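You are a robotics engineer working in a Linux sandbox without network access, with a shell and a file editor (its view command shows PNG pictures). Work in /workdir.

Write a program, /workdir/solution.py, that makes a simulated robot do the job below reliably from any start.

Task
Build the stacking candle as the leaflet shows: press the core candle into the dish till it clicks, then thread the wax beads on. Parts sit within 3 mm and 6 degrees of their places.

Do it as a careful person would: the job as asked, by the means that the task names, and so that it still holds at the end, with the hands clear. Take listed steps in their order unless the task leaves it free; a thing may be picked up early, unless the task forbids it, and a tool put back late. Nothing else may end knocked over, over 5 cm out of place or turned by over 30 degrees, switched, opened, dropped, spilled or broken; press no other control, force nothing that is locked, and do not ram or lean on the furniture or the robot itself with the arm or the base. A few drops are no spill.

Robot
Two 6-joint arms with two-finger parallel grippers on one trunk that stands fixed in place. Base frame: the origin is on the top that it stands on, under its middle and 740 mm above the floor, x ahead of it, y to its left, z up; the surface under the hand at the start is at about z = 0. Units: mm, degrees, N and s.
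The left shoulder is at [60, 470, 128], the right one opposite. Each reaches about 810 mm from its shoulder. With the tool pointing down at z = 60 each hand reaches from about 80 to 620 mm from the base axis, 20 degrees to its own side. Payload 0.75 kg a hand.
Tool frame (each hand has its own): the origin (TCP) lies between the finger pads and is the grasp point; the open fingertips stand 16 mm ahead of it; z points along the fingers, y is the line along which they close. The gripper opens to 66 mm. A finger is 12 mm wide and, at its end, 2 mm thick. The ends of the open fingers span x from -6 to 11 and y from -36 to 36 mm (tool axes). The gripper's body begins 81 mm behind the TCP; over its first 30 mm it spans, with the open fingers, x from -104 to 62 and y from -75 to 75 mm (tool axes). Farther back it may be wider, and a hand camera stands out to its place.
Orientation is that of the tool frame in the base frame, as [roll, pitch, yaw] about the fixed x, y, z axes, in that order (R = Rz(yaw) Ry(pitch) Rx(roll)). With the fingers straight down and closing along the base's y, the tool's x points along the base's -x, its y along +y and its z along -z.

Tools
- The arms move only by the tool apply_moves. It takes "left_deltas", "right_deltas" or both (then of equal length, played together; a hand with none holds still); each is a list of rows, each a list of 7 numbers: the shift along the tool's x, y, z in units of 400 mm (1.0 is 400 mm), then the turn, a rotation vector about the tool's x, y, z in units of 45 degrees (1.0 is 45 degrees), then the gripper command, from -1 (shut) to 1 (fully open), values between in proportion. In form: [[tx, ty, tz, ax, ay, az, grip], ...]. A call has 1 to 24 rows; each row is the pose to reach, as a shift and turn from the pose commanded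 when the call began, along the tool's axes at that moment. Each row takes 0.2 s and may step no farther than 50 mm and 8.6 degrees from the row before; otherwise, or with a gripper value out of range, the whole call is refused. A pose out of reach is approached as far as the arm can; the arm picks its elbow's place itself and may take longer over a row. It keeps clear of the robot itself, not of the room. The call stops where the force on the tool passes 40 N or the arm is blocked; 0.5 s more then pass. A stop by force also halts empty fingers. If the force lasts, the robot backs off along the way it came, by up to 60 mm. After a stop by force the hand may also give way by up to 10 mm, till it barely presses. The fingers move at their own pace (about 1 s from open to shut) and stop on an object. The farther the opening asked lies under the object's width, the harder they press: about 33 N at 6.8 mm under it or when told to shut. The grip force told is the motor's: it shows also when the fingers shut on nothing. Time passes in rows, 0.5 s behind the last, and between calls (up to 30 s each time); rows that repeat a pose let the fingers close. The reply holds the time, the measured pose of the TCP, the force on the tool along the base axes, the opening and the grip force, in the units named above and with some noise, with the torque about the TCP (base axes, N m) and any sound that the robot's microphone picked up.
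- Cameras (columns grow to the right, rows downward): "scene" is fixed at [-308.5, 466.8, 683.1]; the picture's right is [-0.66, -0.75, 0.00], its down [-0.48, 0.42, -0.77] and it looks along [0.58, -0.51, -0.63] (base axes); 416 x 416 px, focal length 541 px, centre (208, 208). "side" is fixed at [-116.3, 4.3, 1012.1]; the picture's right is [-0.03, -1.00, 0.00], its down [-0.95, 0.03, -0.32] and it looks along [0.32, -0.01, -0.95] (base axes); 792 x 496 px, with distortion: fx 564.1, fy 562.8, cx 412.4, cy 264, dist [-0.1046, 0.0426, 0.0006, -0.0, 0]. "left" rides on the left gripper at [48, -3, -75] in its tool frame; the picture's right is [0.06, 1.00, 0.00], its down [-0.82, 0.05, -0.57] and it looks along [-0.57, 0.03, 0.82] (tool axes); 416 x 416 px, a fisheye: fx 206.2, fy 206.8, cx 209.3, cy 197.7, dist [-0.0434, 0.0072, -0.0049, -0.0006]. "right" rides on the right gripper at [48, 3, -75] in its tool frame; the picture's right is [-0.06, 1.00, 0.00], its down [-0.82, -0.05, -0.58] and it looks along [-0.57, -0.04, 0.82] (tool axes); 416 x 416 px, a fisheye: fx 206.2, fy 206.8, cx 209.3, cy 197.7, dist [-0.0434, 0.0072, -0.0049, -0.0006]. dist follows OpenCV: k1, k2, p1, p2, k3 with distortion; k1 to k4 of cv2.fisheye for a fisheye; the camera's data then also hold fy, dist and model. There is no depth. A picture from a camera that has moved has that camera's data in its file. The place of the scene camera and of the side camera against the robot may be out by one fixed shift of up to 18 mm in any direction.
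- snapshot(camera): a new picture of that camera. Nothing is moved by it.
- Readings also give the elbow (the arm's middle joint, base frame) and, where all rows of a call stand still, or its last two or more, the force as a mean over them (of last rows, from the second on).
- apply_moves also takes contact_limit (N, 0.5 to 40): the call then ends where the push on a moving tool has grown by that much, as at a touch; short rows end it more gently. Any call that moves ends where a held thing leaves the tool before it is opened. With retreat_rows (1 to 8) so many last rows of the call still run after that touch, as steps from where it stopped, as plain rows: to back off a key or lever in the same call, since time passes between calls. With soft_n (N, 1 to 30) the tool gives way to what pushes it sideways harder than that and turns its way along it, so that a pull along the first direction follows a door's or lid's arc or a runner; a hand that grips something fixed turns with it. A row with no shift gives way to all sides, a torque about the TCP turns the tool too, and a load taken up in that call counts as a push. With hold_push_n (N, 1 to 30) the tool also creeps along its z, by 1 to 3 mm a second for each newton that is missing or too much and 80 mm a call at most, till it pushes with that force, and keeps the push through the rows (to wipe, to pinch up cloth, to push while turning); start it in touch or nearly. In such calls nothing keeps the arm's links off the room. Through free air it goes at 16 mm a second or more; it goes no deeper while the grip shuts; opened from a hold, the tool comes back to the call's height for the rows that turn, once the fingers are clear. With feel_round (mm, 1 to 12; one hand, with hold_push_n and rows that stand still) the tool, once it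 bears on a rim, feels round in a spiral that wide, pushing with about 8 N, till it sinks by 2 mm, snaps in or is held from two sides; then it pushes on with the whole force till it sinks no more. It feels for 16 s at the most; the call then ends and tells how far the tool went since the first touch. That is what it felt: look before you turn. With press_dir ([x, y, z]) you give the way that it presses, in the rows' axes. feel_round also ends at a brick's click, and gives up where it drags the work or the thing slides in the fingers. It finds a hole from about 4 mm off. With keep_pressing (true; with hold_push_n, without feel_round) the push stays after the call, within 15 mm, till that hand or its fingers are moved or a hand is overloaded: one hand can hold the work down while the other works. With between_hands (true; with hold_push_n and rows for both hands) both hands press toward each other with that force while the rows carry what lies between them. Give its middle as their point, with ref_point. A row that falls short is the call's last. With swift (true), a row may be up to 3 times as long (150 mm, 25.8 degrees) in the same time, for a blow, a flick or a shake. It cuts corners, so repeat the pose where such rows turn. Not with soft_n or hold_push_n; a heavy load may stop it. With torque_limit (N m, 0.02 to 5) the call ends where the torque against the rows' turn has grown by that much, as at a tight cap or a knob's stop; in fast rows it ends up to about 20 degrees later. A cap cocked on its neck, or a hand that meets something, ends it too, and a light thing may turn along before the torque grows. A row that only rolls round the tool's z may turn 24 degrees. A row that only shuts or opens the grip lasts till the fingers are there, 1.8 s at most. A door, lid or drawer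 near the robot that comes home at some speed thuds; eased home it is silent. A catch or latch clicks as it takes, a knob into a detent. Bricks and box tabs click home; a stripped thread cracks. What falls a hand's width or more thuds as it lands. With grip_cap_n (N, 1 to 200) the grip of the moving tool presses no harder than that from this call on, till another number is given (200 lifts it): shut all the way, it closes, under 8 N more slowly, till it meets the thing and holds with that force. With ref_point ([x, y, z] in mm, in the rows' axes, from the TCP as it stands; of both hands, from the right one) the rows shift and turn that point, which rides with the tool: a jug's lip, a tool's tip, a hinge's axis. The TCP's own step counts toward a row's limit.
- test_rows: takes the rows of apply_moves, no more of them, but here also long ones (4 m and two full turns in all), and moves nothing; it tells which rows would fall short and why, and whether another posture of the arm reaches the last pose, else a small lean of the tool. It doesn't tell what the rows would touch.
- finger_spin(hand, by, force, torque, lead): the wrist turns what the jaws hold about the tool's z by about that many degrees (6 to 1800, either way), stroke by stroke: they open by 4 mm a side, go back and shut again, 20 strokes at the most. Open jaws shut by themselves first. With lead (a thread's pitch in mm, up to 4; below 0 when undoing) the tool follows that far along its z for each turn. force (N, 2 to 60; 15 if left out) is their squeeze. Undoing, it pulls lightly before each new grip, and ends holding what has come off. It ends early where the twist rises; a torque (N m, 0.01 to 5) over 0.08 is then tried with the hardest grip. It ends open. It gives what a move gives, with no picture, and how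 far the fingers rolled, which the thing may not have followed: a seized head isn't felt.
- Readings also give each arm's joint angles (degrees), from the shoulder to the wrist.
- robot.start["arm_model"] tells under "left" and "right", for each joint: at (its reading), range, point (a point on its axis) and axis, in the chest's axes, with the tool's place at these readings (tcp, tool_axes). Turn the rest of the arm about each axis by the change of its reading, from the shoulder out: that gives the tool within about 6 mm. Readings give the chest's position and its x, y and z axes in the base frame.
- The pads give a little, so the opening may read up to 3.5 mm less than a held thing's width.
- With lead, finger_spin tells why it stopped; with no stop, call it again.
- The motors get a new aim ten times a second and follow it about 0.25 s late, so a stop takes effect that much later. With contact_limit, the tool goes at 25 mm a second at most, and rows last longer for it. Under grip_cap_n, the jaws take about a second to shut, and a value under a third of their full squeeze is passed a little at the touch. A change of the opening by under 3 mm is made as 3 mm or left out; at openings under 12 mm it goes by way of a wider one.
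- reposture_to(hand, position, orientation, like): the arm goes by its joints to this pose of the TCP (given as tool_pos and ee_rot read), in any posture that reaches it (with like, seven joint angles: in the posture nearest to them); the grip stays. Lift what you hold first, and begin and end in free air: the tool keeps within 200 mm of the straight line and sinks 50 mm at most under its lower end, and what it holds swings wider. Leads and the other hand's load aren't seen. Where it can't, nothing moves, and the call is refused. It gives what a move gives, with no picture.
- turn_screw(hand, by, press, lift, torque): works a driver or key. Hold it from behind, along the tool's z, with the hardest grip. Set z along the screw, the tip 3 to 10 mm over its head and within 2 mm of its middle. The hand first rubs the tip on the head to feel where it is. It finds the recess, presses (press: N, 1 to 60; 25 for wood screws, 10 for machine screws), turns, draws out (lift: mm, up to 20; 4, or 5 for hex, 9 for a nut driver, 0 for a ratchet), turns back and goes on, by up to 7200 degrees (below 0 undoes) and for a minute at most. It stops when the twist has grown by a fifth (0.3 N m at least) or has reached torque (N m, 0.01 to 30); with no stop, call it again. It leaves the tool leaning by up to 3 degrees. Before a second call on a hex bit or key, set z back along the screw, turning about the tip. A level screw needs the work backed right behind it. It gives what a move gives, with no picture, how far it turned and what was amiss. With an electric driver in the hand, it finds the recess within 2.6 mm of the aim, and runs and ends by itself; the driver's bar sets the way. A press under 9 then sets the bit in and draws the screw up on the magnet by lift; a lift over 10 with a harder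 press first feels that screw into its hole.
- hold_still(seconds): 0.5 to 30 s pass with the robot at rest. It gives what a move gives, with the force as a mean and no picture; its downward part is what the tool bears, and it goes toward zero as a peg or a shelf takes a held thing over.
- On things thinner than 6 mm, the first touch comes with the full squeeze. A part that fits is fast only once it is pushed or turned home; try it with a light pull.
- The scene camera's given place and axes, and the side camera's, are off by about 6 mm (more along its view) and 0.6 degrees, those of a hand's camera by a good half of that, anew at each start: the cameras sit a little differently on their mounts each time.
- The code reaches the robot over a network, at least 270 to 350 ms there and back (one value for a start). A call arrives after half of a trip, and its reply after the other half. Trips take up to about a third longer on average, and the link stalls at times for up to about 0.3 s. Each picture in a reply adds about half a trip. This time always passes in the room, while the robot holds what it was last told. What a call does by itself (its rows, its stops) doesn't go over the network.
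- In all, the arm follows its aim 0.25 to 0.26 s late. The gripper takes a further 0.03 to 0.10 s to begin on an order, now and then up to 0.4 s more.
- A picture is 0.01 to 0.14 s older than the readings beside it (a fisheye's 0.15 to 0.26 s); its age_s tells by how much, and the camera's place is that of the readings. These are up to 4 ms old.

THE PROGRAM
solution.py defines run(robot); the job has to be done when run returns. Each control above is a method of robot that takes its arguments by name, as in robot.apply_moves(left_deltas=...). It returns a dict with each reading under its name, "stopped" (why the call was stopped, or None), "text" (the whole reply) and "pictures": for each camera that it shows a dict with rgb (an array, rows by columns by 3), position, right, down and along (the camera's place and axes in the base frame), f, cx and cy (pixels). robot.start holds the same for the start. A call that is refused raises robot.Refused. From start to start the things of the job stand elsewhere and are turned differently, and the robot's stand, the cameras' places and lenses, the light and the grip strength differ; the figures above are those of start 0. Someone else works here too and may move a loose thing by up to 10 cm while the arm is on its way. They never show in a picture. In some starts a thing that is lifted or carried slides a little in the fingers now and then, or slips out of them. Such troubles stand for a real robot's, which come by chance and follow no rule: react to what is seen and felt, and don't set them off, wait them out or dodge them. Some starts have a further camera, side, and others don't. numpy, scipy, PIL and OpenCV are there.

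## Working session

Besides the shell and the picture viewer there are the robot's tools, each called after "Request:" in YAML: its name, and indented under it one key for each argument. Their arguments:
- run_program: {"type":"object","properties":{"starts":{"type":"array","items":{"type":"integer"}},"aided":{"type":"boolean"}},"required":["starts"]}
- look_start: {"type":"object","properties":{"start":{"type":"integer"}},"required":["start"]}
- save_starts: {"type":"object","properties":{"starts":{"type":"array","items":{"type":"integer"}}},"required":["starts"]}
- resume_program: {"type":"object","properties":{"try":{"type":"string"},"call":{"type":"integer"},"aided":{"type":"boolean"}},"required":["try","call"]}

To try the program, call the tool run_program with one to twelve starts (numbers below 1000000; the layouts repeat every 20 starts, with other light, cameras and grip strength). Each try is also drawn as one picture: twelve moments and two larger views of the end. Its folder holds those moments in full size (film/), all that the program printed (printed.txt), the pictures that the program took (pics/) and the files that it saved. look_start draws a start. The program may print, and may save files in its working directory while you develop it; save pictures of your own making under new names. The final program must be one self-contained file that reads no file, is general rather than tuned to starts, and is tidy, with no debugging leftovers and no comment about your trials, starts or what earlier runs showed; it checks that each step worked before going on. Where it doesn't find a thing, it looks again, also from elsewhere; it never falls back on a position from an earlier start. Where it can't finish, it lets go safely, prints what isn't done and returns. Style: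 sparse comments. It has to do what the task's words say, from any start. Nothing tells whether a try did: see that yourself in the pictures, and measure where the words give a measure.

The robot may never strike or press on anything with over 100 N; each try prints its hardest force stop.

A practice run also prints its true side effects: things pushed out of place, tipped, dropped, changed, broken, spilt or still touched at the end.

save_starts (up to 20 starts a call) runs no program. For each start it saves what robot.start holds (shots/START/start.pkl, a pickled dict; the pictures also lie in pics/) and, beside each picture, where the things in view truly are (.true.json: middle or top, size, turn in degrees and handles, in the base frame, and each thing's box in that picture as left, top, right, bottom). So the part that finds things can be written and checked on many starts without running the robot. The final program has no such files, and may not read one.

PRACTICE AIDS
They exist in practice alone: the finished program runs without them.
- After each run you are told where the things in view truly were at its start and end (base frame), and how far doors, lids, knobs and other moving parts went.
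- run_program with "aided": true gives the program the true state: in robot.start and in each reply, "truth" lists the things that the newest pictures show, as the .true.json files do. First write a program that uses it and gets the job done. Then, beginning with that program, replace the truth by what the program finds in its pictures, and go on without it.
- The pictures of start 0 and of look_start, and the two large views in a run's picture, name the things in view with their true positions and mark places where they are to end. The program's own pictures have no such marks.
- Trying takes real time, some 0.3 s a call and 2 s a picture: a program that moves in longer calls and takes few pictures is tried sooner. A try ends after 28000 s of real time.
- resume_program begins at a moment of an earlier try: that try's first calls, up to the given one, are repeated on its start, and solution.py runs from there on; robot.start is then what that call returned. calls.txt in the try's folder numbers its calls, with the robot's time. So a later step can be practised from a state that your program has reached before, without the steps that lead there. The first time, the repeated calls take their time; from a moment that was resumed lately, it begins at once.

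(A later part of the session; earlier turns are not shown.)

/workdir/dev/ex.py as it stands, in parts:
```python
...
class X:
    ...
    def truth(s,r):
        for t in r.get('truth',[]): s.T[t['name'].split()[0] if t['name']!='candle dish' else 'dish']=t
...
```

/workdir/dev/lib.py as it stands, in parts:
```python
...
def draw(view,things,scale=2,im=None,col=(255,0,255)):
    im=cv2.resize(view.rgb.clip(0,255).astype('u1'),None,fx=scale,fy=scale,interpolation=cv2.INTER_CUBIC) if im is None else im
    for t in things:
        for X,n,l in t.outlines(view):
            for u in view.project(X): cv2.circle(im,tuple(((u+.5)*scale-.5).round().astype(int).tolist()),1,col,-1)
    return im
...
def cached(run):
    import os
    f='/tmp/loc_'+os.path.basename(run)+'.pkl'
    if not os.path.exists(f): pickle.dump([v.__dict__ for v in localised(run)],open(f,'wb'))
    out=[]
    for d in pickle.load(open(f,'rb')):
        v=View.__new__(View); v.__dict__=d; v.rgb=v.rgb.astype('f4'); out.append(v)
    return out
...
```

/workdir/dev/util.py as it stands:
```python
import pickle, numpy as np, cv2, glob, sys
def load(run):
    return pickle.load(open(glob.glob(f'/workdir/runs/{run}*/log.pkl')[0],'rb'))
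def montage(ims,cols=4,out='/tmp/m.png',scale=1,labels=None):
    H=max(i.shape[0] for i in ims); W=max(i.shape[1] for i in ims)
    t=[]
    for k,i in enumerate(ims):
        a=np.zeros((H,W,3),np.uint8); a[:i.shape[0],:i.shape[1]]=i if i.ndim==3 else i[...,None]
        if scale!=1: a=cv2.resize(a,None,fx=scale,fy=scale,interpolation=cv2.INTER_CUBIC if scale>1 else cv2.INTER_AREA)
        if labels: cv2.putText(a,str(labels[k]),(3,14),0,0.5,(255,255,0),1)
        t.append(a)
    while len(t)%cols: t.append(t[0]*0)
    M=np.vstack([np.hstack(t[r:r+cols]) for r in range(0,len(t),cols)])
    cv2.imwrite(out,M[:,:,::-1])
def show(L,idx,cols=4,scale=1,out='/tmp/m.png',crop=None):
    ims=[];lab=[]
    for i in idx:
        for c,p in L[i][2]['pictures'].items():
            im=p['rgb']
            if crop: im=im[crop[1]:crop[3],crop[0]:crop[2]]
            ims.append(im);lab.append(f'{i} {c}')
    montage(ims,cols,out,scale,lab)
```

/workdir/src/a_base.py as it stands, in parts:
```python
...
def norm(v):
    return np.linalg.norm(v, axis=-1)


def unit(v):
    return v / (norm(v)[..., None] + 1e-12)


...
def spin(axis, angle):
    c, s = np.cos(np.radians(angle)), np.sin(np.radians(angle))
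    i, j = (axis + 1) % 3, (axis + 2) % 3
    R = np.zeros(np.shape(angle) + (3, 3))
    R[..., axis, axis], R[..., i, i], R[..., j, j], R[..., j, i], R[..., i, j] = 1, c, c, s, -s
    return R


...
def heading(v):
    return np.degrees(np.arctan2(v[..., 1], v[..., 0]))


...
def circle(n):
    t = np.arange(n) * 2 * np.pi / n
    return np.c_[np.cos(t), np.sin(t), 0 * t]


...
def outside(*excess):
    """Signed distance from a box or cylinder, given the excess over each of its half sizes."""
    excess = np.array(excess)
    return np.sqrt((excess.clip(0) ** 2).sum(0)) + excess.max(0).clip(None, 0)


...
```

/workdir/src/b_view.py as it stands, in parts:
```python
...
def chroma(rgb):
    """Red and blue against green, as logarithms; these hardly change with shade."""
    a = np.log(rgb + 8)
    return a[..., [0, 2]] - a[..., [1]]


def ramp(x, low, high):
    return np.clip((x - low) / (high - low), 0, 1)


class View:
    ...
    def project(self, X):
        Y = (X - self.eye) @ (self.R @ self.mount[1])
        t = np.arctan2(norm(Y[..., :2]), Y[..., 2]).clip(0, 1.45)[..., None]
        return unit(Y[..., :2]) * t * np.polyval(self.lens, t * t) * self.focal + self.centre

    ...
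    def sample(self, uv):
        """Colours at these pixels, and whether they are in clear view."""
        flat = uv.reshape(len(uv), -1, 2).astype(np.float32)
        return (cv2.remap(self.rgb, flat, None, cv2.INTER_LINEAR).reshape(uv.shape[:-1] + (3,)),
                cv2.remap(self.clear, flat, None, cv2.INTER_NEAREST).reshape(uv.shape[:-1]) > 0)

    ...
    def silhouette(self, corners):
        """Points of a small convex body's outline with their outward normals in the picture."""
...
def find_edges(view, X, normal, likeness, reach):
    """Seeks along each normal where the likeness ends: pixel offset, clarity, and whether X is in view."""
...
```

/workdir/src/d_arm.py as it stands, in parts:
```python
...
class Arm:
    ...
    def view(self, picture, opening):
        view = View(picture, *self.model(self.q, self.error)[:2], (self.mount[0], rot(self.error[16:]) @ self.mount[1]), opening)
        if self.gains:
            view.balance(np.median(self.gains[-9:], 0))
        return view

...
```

View /tmp/m.png

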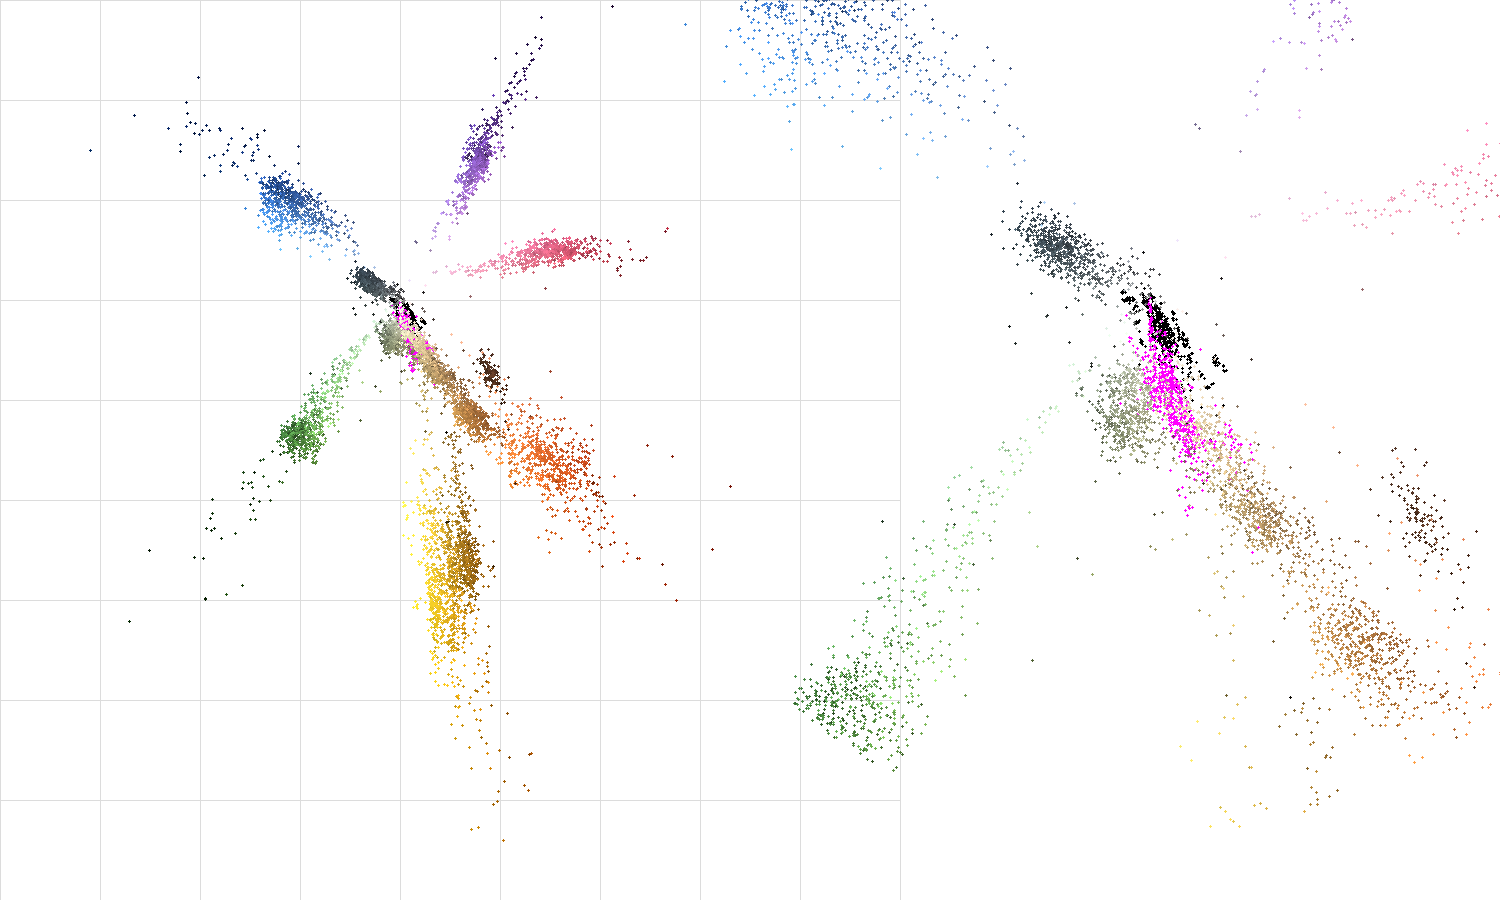

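```bash
cd /workdir/src && cat > c_parts.py <<'EOF'


# ---------------------------------------------------------------- the parts

def tint(hue, width, weak, strong):
    """Likeness to a colour, given by its direction in chroma and the strength from which it counts."""
    def likeness(rgb):
        c = chroma(rgb)
        off = np.abs((heading(c) - hue + 180) % 360 - 180)
        return ramp(off, width * 1.5, width * 0.7) * ramp(norm(c), weak, strong) * ramp(rgb.max(-1), 30, 50)
    return likeness


def pale(centre, width):
    """Likeness to a light wax."""
    return lambda rgb: ramp(np.log(rgb.min(-1) + 1), 4.4, 5.5) * ramp(norm(chroma(rgb) - centre), width * 2.5, width)


def darker(rgb):
    shade = np.log(rgb.mean(-1) + 8)
    return 0.5 - 2 * (shade - shade.mean(-1, keepdims=True))


BRASS, SLATE, WOOD = tint(-77, 14, 0.5, 1.0), tint(145, 55, 0.02, 0.12), tint(-64, 14, 0.12, 0.24)


class Part:
    """A solid about its z axis: a profile of (z, radius), round or with flat sides."""
    BORE = 7.3

    def __init__(self, name, likeness, profile, sides=0, grip=0.0):
        self.name, self.likeness, self.sides, self.grip = name, likeness, sides, grip
        self.profile = np.array(profile, float)
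        self.ring = circle(24)
        if sides:
            self.ring /= np.cos(np.radians((np.arange(24) * 15 + 180 / sides) % (360 / sides) - 180 / sides))[:, None]
        self.corners = self.solid(self.profile)
        self.half, self.width = self.profile[-1, 0], 2 * self.profile[:, 1].max()
        self.radius = norm(self.corners[:, :2]).max()
        self.reversible = np.allclose(self.profile[:, 1], self.profile[::-1, 1])
        self.p, self.R, self.loose = None, np.eye(3), True

    def solid(self, profile):
        return np.vstack([self.ring * r + z * UP for z, r in profile])

    def placed(self, X):
        return self.p + X @ self.R.T

    def mouth(self, view, z, radius):
        return view.rim(self.placed(circle(18) * radius + z * UP), np.cross(UP, circle(18)) @ self.R.T, circle(18) @ self.R.T)

    def outlines(self, view):
        yield *view.silhouette(self.placed(self.corners)), self.likeness
        eye = (view.eye - self.p) @ self.R
        if abs(eye[2]) - self.half > 0.15 * norm(eye):
            yield *self.mouth(view, np.sign(eye[2]) * self.half, self.BORE), darker

    def distance(self, X):
        Y = (X - self.p) @ self.R
        return outside(norm(Y[..., :2]) - self.radius, np.abs(Y[..., 2]) - self.half)

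    def balls(self):
        """Spheres (x, y, z, radius) that fill the part, in its own frame."""
        r = min(self.half, self.radius)
        return np.c_[circle(8) * (self.radius - r), np.full(8, r + 2)]

    def skin(self):
        ends = [(z, r * share) for z, r in self.profile[[0, -1]] for share in (0.25, 0.5, 0.75)]
        sides = [a + (b - a) * t for a, b in zip(self.profile, self.profile[1:]) for t in (0.33, 0.67)]
        return np.vstack([self.corners, self.solid(ends + sides)])


class Core(Part):
    """The core candle; `sunk` is the length of its foot that is hidden."""

    def __init__(self):
        super().__init__('core candle', pale([0.04, -0.15], 0.1), [(-102.5, 6), (85, 6), (94, 1.5), (102.5, 1)], grip=35.0)
        self.sunk = 0.0

    def outlines(self, view):
        cuts = np.linspace(self.sunk - self.half, 70, 5)
        for k, (a, b) in enumerate(zip(cuts, [*cuts[1:], np.inf])):
            profile = [(a, 6), (b, 6)] if k < 4 else [(a, 6), *self.profile[1:3]]
            X, normal = view.silhouette(self.placed(self.solid(profile)))
            z = (X - self.p) @ self.R[:, 2]
            real = ((z > a + 0.5) | (k == 0)) & (z < b - 0.5)
            if real.any():
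                yield X[real], normal[real], self.likeness

    def balls(self):
        return np.c_[np.linspace(-96, 96, 14)[:, None] * UP, np.full(14, 7)]


class Dish(Part):
    """The dish with its brass socket; its origin is the middle of the socket's mouth."""
    DEPTH = 18.0

    def __init__(self):
        super().__init__('dish', SLATE, [(-30, 50), (-16, 66), (-14, 66)])

    def outlines(self, view):
        yield *view.silhouette(self.placed(self.corners)), self.likeness
        yield *view.silhouette(self.placed(self.solid([(-16, 15), (0, 15)]))), BRASS

    def distance(self, X):
        across, z = norm((X - self.p)[..., :2]), (X - self.p)[..., 2]
        return np.minimum(outside(across - 66, z + 14), outside(across - 15, z))


def make_beads():
    """The beads in the leaflet's order, from the bottom up."""
    def disc(r, half, edge):
        return [(-half, r - edge), (edge - half, r), (half - edge, r), (half, r - edge)]
    ball = [(z, np.sqrt(23.5 ** 2 - z * z)) for z in np.linspace(-17.5, 17.5, 9)]
    return [Part('pink fluted bead', tint(18, 22, 0.15, 0.5), disc(27.5, 12, 2)),
            Part('yellow hexagon bead', tint(-82, 14, 0.5, 1.0), disc(23, 10, 2), sides=6),
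            Part('green ball bead', tint(-128, 16, 0.22, 0.55), ball),
            Part('white disc bead', pale([0.01, -0.04], 0.1), disc(27, 8, 2)),
            Part('purple square bead', tint(60, 20, 0.15, 0.5), disc(18, 13, 1.5), sides=4),
            Part('orange disc bead', tint(-46, 15, 0.6, 0.95), disc(21, 8, 2)),
            Part('blue cone bead', tint(138, 22, 0.27, 0.55), [(-14, 18), (-12, 19), (-6, 19), (14, 10.5)], grip=-7.0)]
EOF
cd ../dev && cat > t16.py <<'EOF'
from lib import *
parts={b.name.split()[0]:b for b in make_beads()}; parts['core']=Core(); parts['dish']=Dish()
V=[v for run in sorted(glob.glob('/workdir/runs/007_*'))+['/workdir/runs/012_start0'] for v in cached(run)]
rng=np.random.default_rng(1); ims=[];lab=[]
for k,b in parts.items():
    res=[];c=[]
    for v in V:
        t=v.truth.get(k)
        if not t or not v.ok or t['tilt']>2: continue
        p=np.array(t['centre'])+(15*UP if k=='dish' else 0); d=norm(p-v.eye)
        if d>(190 if k not in('dish','core') else 300) or not v.sample(v.project(p[None]))[1][0]: continue
        b.p=p.copy(); b.R=spin(2,t['yaw']+(30 if k=='yellow' else 0))
        if k=='core': b.sunk=22 if t['foot_top_z'][0]<12 else max(41-t['foot_top_z'][0],0)
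        q=fit([v],b,[5,5,5,8,8,8] if k!='dish' else [5,5,1,.1,.1,.1],(8,5,3,3)); res.append(np.r_[b.p-p,(b.p-p)@unit(p-v.eye),np.degrees(b.R[:2,2]),q[0]])
        s=6 if k not in('dish','core') else 3; uv=(v.project(b.p)*s).astype(int); im=cv2.copyMakeBorder(draw(v,[b],s),400,400,400,400,0)
        w=int(min(400,s*206*max(b.radius,b.half)*1.45/d)); c.append((d,cv2.resize(im[uv[1]+400-w:uv[1]+400+w,uv[0]+400-w:uv[0]+400+w],(260,260),interpolation=cv2.INTER_AREA)))
    r=np.array(res); print(f'{k:7s}',len(r),'med',np.median(r,0),'sd',r.std(0)); c.sort(key=lambda a:a[0])
    ims+=[c[0][1],c[min(2,len(c)-1)][1]]
montage(ims,6)
EOF
python3 t16.py
```

```text
pink    8 med [-0.08  0.36 -0.24  0.49  0.05  0.3   0.69] sd [1.28 0.83 1.21 1.5  2.33 1.21 0.1 ]
yellow  7 med [-1.16 -0.02 -0.17 -1.03  1.35  0.95  0.87] sd [1.5  0.48 1.95 2.21 1.35 1.21 0.05]
green   13 med [ 0.25  0.31 -1.6   1.43 -0.5  -0.11  0.8 ] sd [1.1  1.22 1.66 2.04 1.72 1.44 0.07]
white   5 med [-0.31  1.02  1.15 -1.17  0.52 -0.21  0.67] sd [1.2  0.58 0.73 1.45 1.01 0.56 0.15]
purple  15 med [ 0.49  0.62 -0.79  1.48  0.78  1.32  0.9 ] sd [0.81 0.75 1.38 1.31 1.06 1.43 0.04]
orange  4 med [ 0.68  0.82 -0.29  0.79  0.09  1.39  0.86] sd [1.11 0.56 0.27 0.53 0.33 0.53 0.05]
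blue    22 med [-0.26  0.47  0.97 -0.97 -0.82 -0.07  0.85] sd [1.03 0.87 1.65 1.76 0.97 1.2  0.04]
core    136 med [-0.87 -0.41  0.99 -1.32  0.05 -0.14  0.72] sd [1.04 1.66 1.35 1.47 0.72 0.91 0.18]
dish    116 med [ 0.79  1.37  0.57  0.83 -0.   -0.    0.57] sd [1.31 3.12 0.79 2.81 0.   0.01 0.15]
```

View /tmp/m.png

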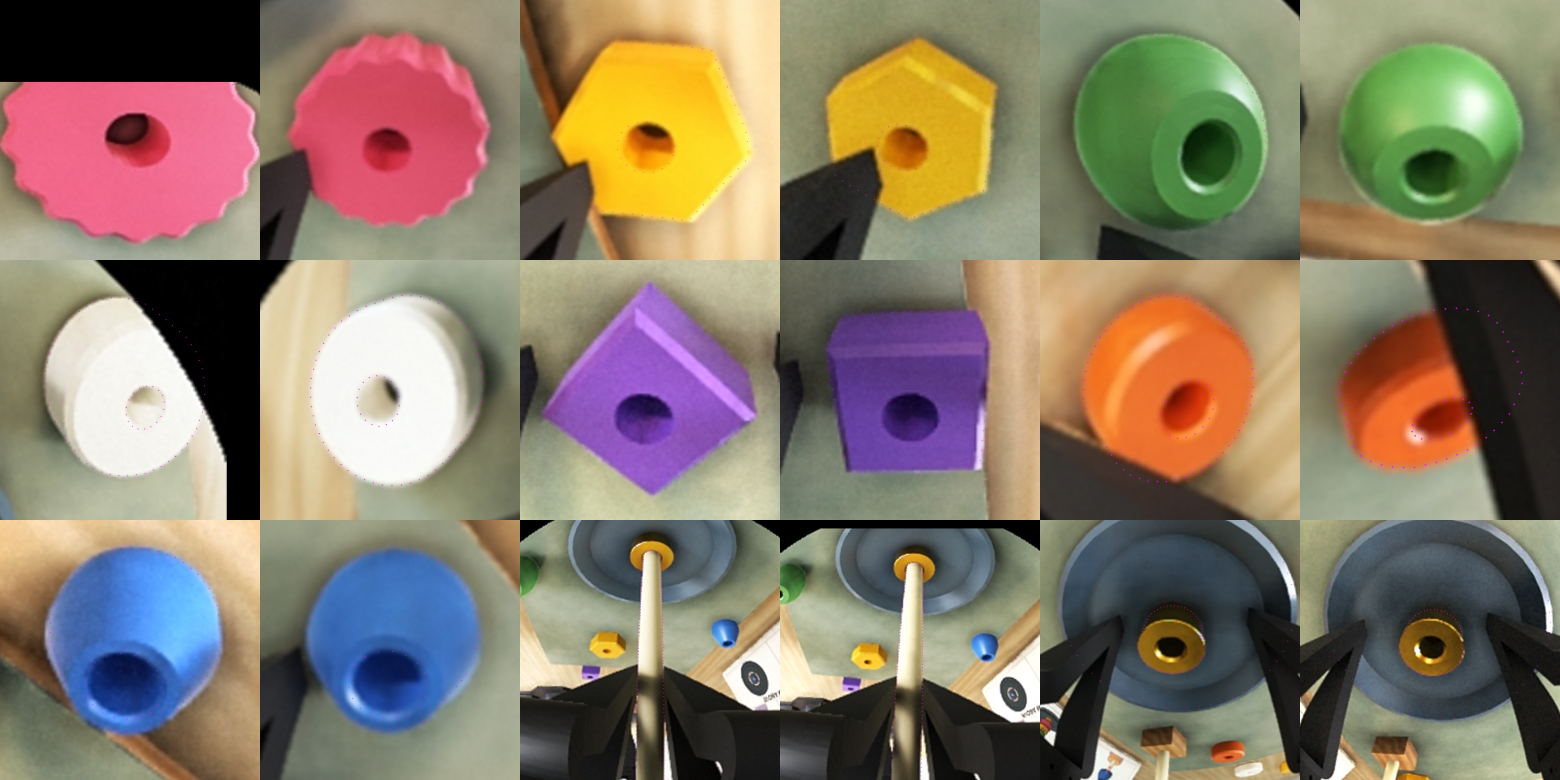

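```bash
cd /workdir/dev && cat > t17.py <<'EOF'
from lib import *
V=[v for run in sorted(glob.glob('/workdir/runs/007_*'))+['/workdir/runs/012_start0'] for v in cached(run) if v.ok and norm(v.eye-v.board.p)<330]
print(len(V))
for nm,r,z,like,reach in(('rim',66,27,SLATE,8),('socket',15,41,BRASS,5),('bore',6.5,41,darker,3)):
  for it in range(4):
    J=[];O=[];W=[]
    for v in V:
        c=circle(36); X,n=v.rim(np.r_[v.board.p[:2],z]+c*r,np.cross(UP,c),c); off,cl,vis=find_edges(v,X,n,like,reach if it<2 else 3)
        g=np.c_[((v.project(X+c*.01)-v.project(X))*n).sum(1),((v.project(X+UP*.01)-v.project(X))*n).sum(1)]*100
        far=(c@unit((v.board.p-v.eye)*[1,1,0]))>(-.2 if nm=='socket' else -2)
        J.append(g);O.append(off);W.append(cl*vis*far)
    J,O,W=map(np.concatenate,(J,O,W)); s=least_squares(lambda x:(J@x-O)*W,[0,0],loss='cauchy',f_scale=.7).x; r+=s[0]; z+=s[1]
  print(nm,r,z,np.median(np.abs(J@s-O)[W>.5]),(W>.5).mean())
V.sort(key=lambda v:(v.eye[2]-20)/norm(v.eye-v.board.p))
V2=cached('/workdir/runs/012_start0')
ims=[]
for v in [V2[0],V2[6],V2[5],V[len(V)//2],V[-1],V[-30]]:
    uv=v.project(v.board.p+[0,0,20]); ims.append(cv2.getRectSubPix(v.rgb.astype('u1'),(130,100),tuple(map(float,uv))))
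montage(ims,3,scale=4)
EOF
python3 t17.py
```

```text
148
rim 65.65430020073568 32.06634585040039 0.5862631140362425 0.6540915915915916
socket 16.02227782307911 40.84390920279484 0.43621581897783257 0.40352852852852855
bore 6.105050945984678 39.92782523083494 0.5643494058412315 0.7171546546546547
```

View /tmp/m.png

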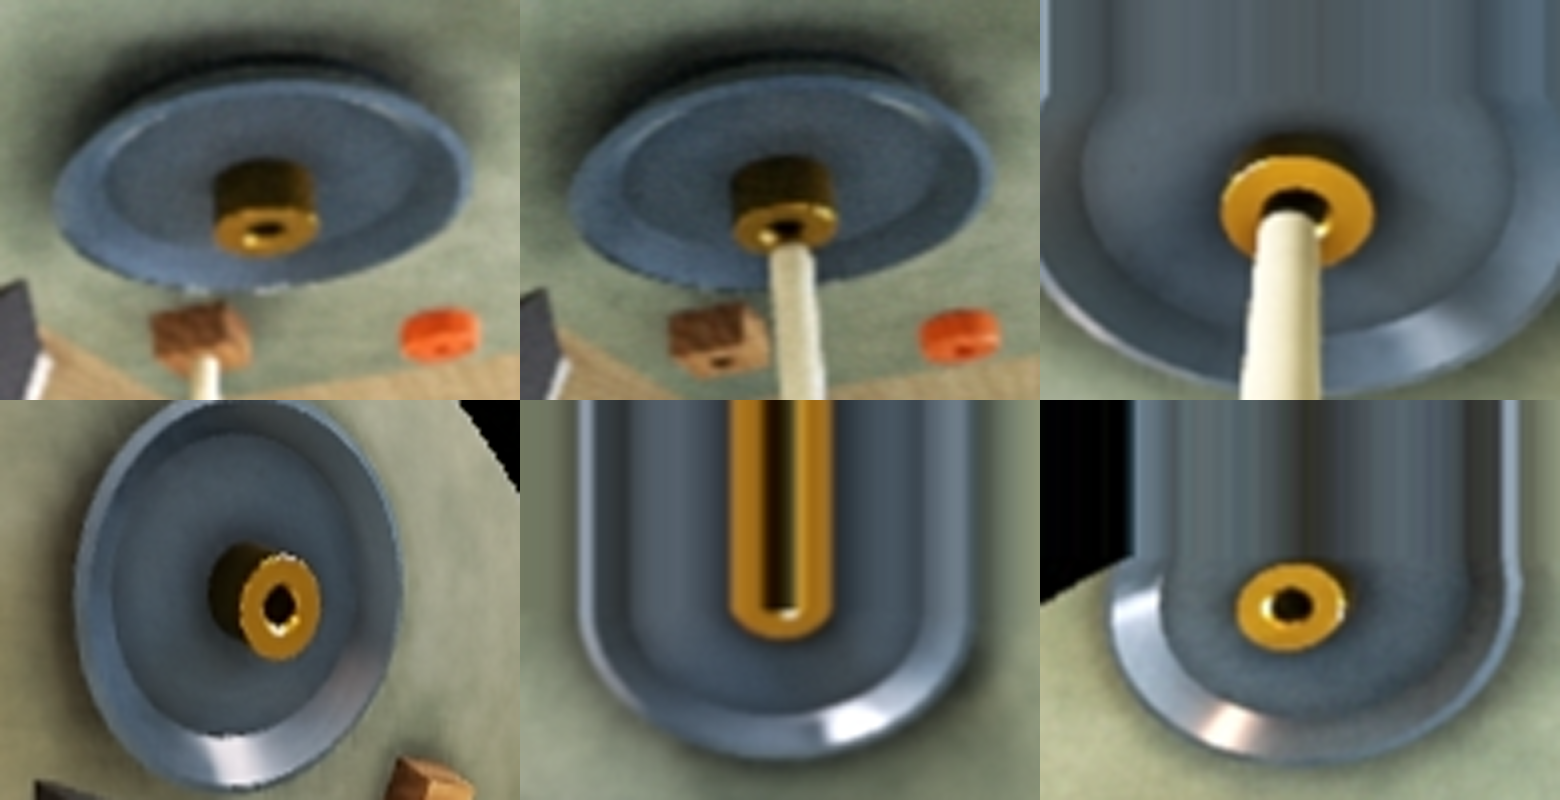

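```bash
cd /workdir; ls; ls src dev runs; wc -l src/*; cat src/a_base.py
```

```text
dev
pics
runs
shots
solution.py
src
start0
dev:
__pycache__
colstat.py
ex.py
exp_base.py
kin.py
lag.py
lag2.py
lag3.py
lib.py
t1.py
t10.py
t11.py
t12.py
t13.py
t14.py
t15.py
t16.py
t17.py
t2.py
t3.py
t4.py
t5.py
t6.py
t7.py
t8.py
t9.py
trk0.py
util.py

runs:
002_start7
004_start0
005_start0
006_start0
007_start0
007_start10
007_start13
007_start19
007_start2
007_start24
007_start38
007_start7
008_start0
009_start0
010_start0
011_start0
012_start0
013_start0
014_start0

src:
a_base.py
b_view.py
c_parts.py
d_arm.py
  127 src/a_base.py
  197 src/b_view.py
  121 src/c_parts.py
  112 src/d_arm.py
  557 total
"""Builds the stacking candle: presses the core into the dish, then threads the seven beads on.

All places are measured with the hand cameras against the work board. Units: mm, degrees, N.
"""
import cv2
import numpy as np
from scipy import ndimage
from scipy.optimize import least_squares
from scipy.spatial.transform import Rotation


class Trouble(Exception):
    """A step that did not work."""


# ---------------------------------------------------------------- geometry

UP = np.array([0.0, 0.0, 1.0])
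FLIP = np.diag([-1.0, 1.0, -1.0])


def norm(v):
    return np.linalg.norm(v, axis=-1)


def unit(v):
    return v / (norm(v)[..., None] + 1e-12)


def rot(vector):
    return Rotation.from_rotvec(vector, degrees=True).as_matrix()


def rotvec(R):
    return Rotation.from_matrix(R).as_rotvec(degrees=True)


def inv(R):
    return np.swapaxes(R, -1, -2)


def spin(axis, angle):
    c, s = np.cos(np.radians(angle)), np.sin(np.radians(angle))
    i, j = (axis + 1) % 3, (axis + 2) % 3
    R = np.zeros(np.shape(angle) + (3, 3))
    R[..., axis, axis], R[..., i, i], R[..., j, j], R[..., j, i], R[..., i, j] = 1, c, c, s, -s
    return R


def aim(azimuth, tilt):
    """Tool orientation with the fingers raised by tilt from straight down toward azimuth."""
    return spin(2, azimuth) @ spin(1, -np.asarray(tilt)) @ FLIP


def heading(v):
    return np.degrees(np.arctan2(v[..., 1], v[..., 0]))


def angle(a, b):
    return np.degrees(np.arccos(np.clip((unit(a) * unit(b)).sum(-1), -1, 1)))


def swing(a, b):
    """The least rotation that takes direction a to direction b."""
    return rot(unit(np.cross(a, b) + [1e-9, 0, 0]) * angle(a, b)[..., None])


def circle(n):
    t = np.arange(n) * 2 * np.pi / n
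    return np.c_[np.cos(t), np.sin(t), 0 * t]


def grid(*axes):
    return np.stack(np.meshgrid(*axes, indexing='ij'), -1).astype(float)


def outside(*excess):
    """Signed distance from a box or cylinder, given the excess over each of its half sizes."""
    excess = np.array(excess)
    return np.sqrt((excess.clip(0) ** 2).sum(0)) + excess.max(0).clip(None, 0)


# ---------------------------------------------------------------- the robot's build

UPPER, FORE, HAND, BEND = 305.86, 300.0, 199.74, 11.227
FLANGE = np.array([[0.0, 0, 1], [0, 1, 0], [-1, 0, 0]])
LIMITS = np.array([[-150, 150], [-60, 66], [20, 165], [-115, 115], [14, 118], [-165, 165.0]])
OPEN = 66.0
# Cuts through a finger: z, least and most x, inner and outer distance from its pad.
FINGER = np.array([[16, -2, 9, 0, 2], [8, -4, 10.5, 0, 5], [-2, -7, 12, 0, 9], [-13, -11, 14, 1.5, 13],
                   [-25, -15, 17, 3, 18], [-36, -19, 19, 4, 22], [-46, -22, 25, 5, 27], [-62, -25, 21, 6, 30]])
BODY = np.vstack([
    np.c_[grid([-10, 10], np.linspace(-62, 62, 7), [-86]).reshape(-1, 3), np.full(14, 17)],
    [[0, 0, -110, 38], [0, 24, -112, 30], [0, -24, -112, 30], [0, 0, -150, 34], [0, 0, -200, 38],
     [50, 0, -84, 17], [35, 0, -92, 16], [-50, 0, -128, 24]],
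    np.c_[grid([-74, -92], [-10, 10], [-108, -124]).reshape(-1, 3), np.full(8, 14)]])


def finger_cuts(opening):
    """Corners of the cuts through both fingers, in the tool frame: (2, cuts, 4, 3)."""
    z, x0, x1, y0, y1 = FINGER.T
    one = np.stack([np.c_[x, y + opening / 2, z] for x, y in ((x0, y0), (x1, y0), (x1, y1), (x0, y1))], 1)
    return np.array([one, one * [1, -1, 1]])


def forward(q, upper=UPPER, fore=FORE):
    """Tool place, tool axes and elbow place from the shoulder."""
    q = np.moveaxis(q, -1, 0)
    waist = spin(2, q[0])
    elbow = (waist @ spin(1, q[1] + BEND))[..., 2] * upper
    B = waist @ spin(1, q[1] + q[2] - 90)
    R = B @ spin(0, q[3]) @ spin(1, q[4]) @ spin(0, q[5]) @ FLANGE
    return elbow + B[..., 0] * fore + R[..., 2] * HAND, R, elbow


def inverse(p, R, upper=UPPER, fore=FORE):
    """Joint angles for a tool pose; the arm comes out stretched where it is out of reach."""
    w = p - R[..., 2] * HAND
    d = norm(w)
    slope = 90 - angle(w, UP)
    a, b = (np.degrees(np.arccos(np.clip((m * m + d * d - n * n) / (2 * m * d), -1, 1)))
            for m, n in ((upper, fore), (fore, upper)))
    waist, shoulder, elbow = heading(w), 90 - slope - a - BEND, a + b + BEND
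    M = inv(spin(2, waist) @ spin(1, shoulder + elbow - 90)) @ R @ FLANGE.T
    wrist = np.degrees([np.arctan2(M[..., 1, 0], -M[..., 2, 0]), np.arccos(M[..., 0, 0].clip(-1, 1)),
                        np.arctan2(M[..., 0, 1], M[..., 0, 2])])
    return np.stack([waist, shoulder, elbow, *wrist], -1)
```

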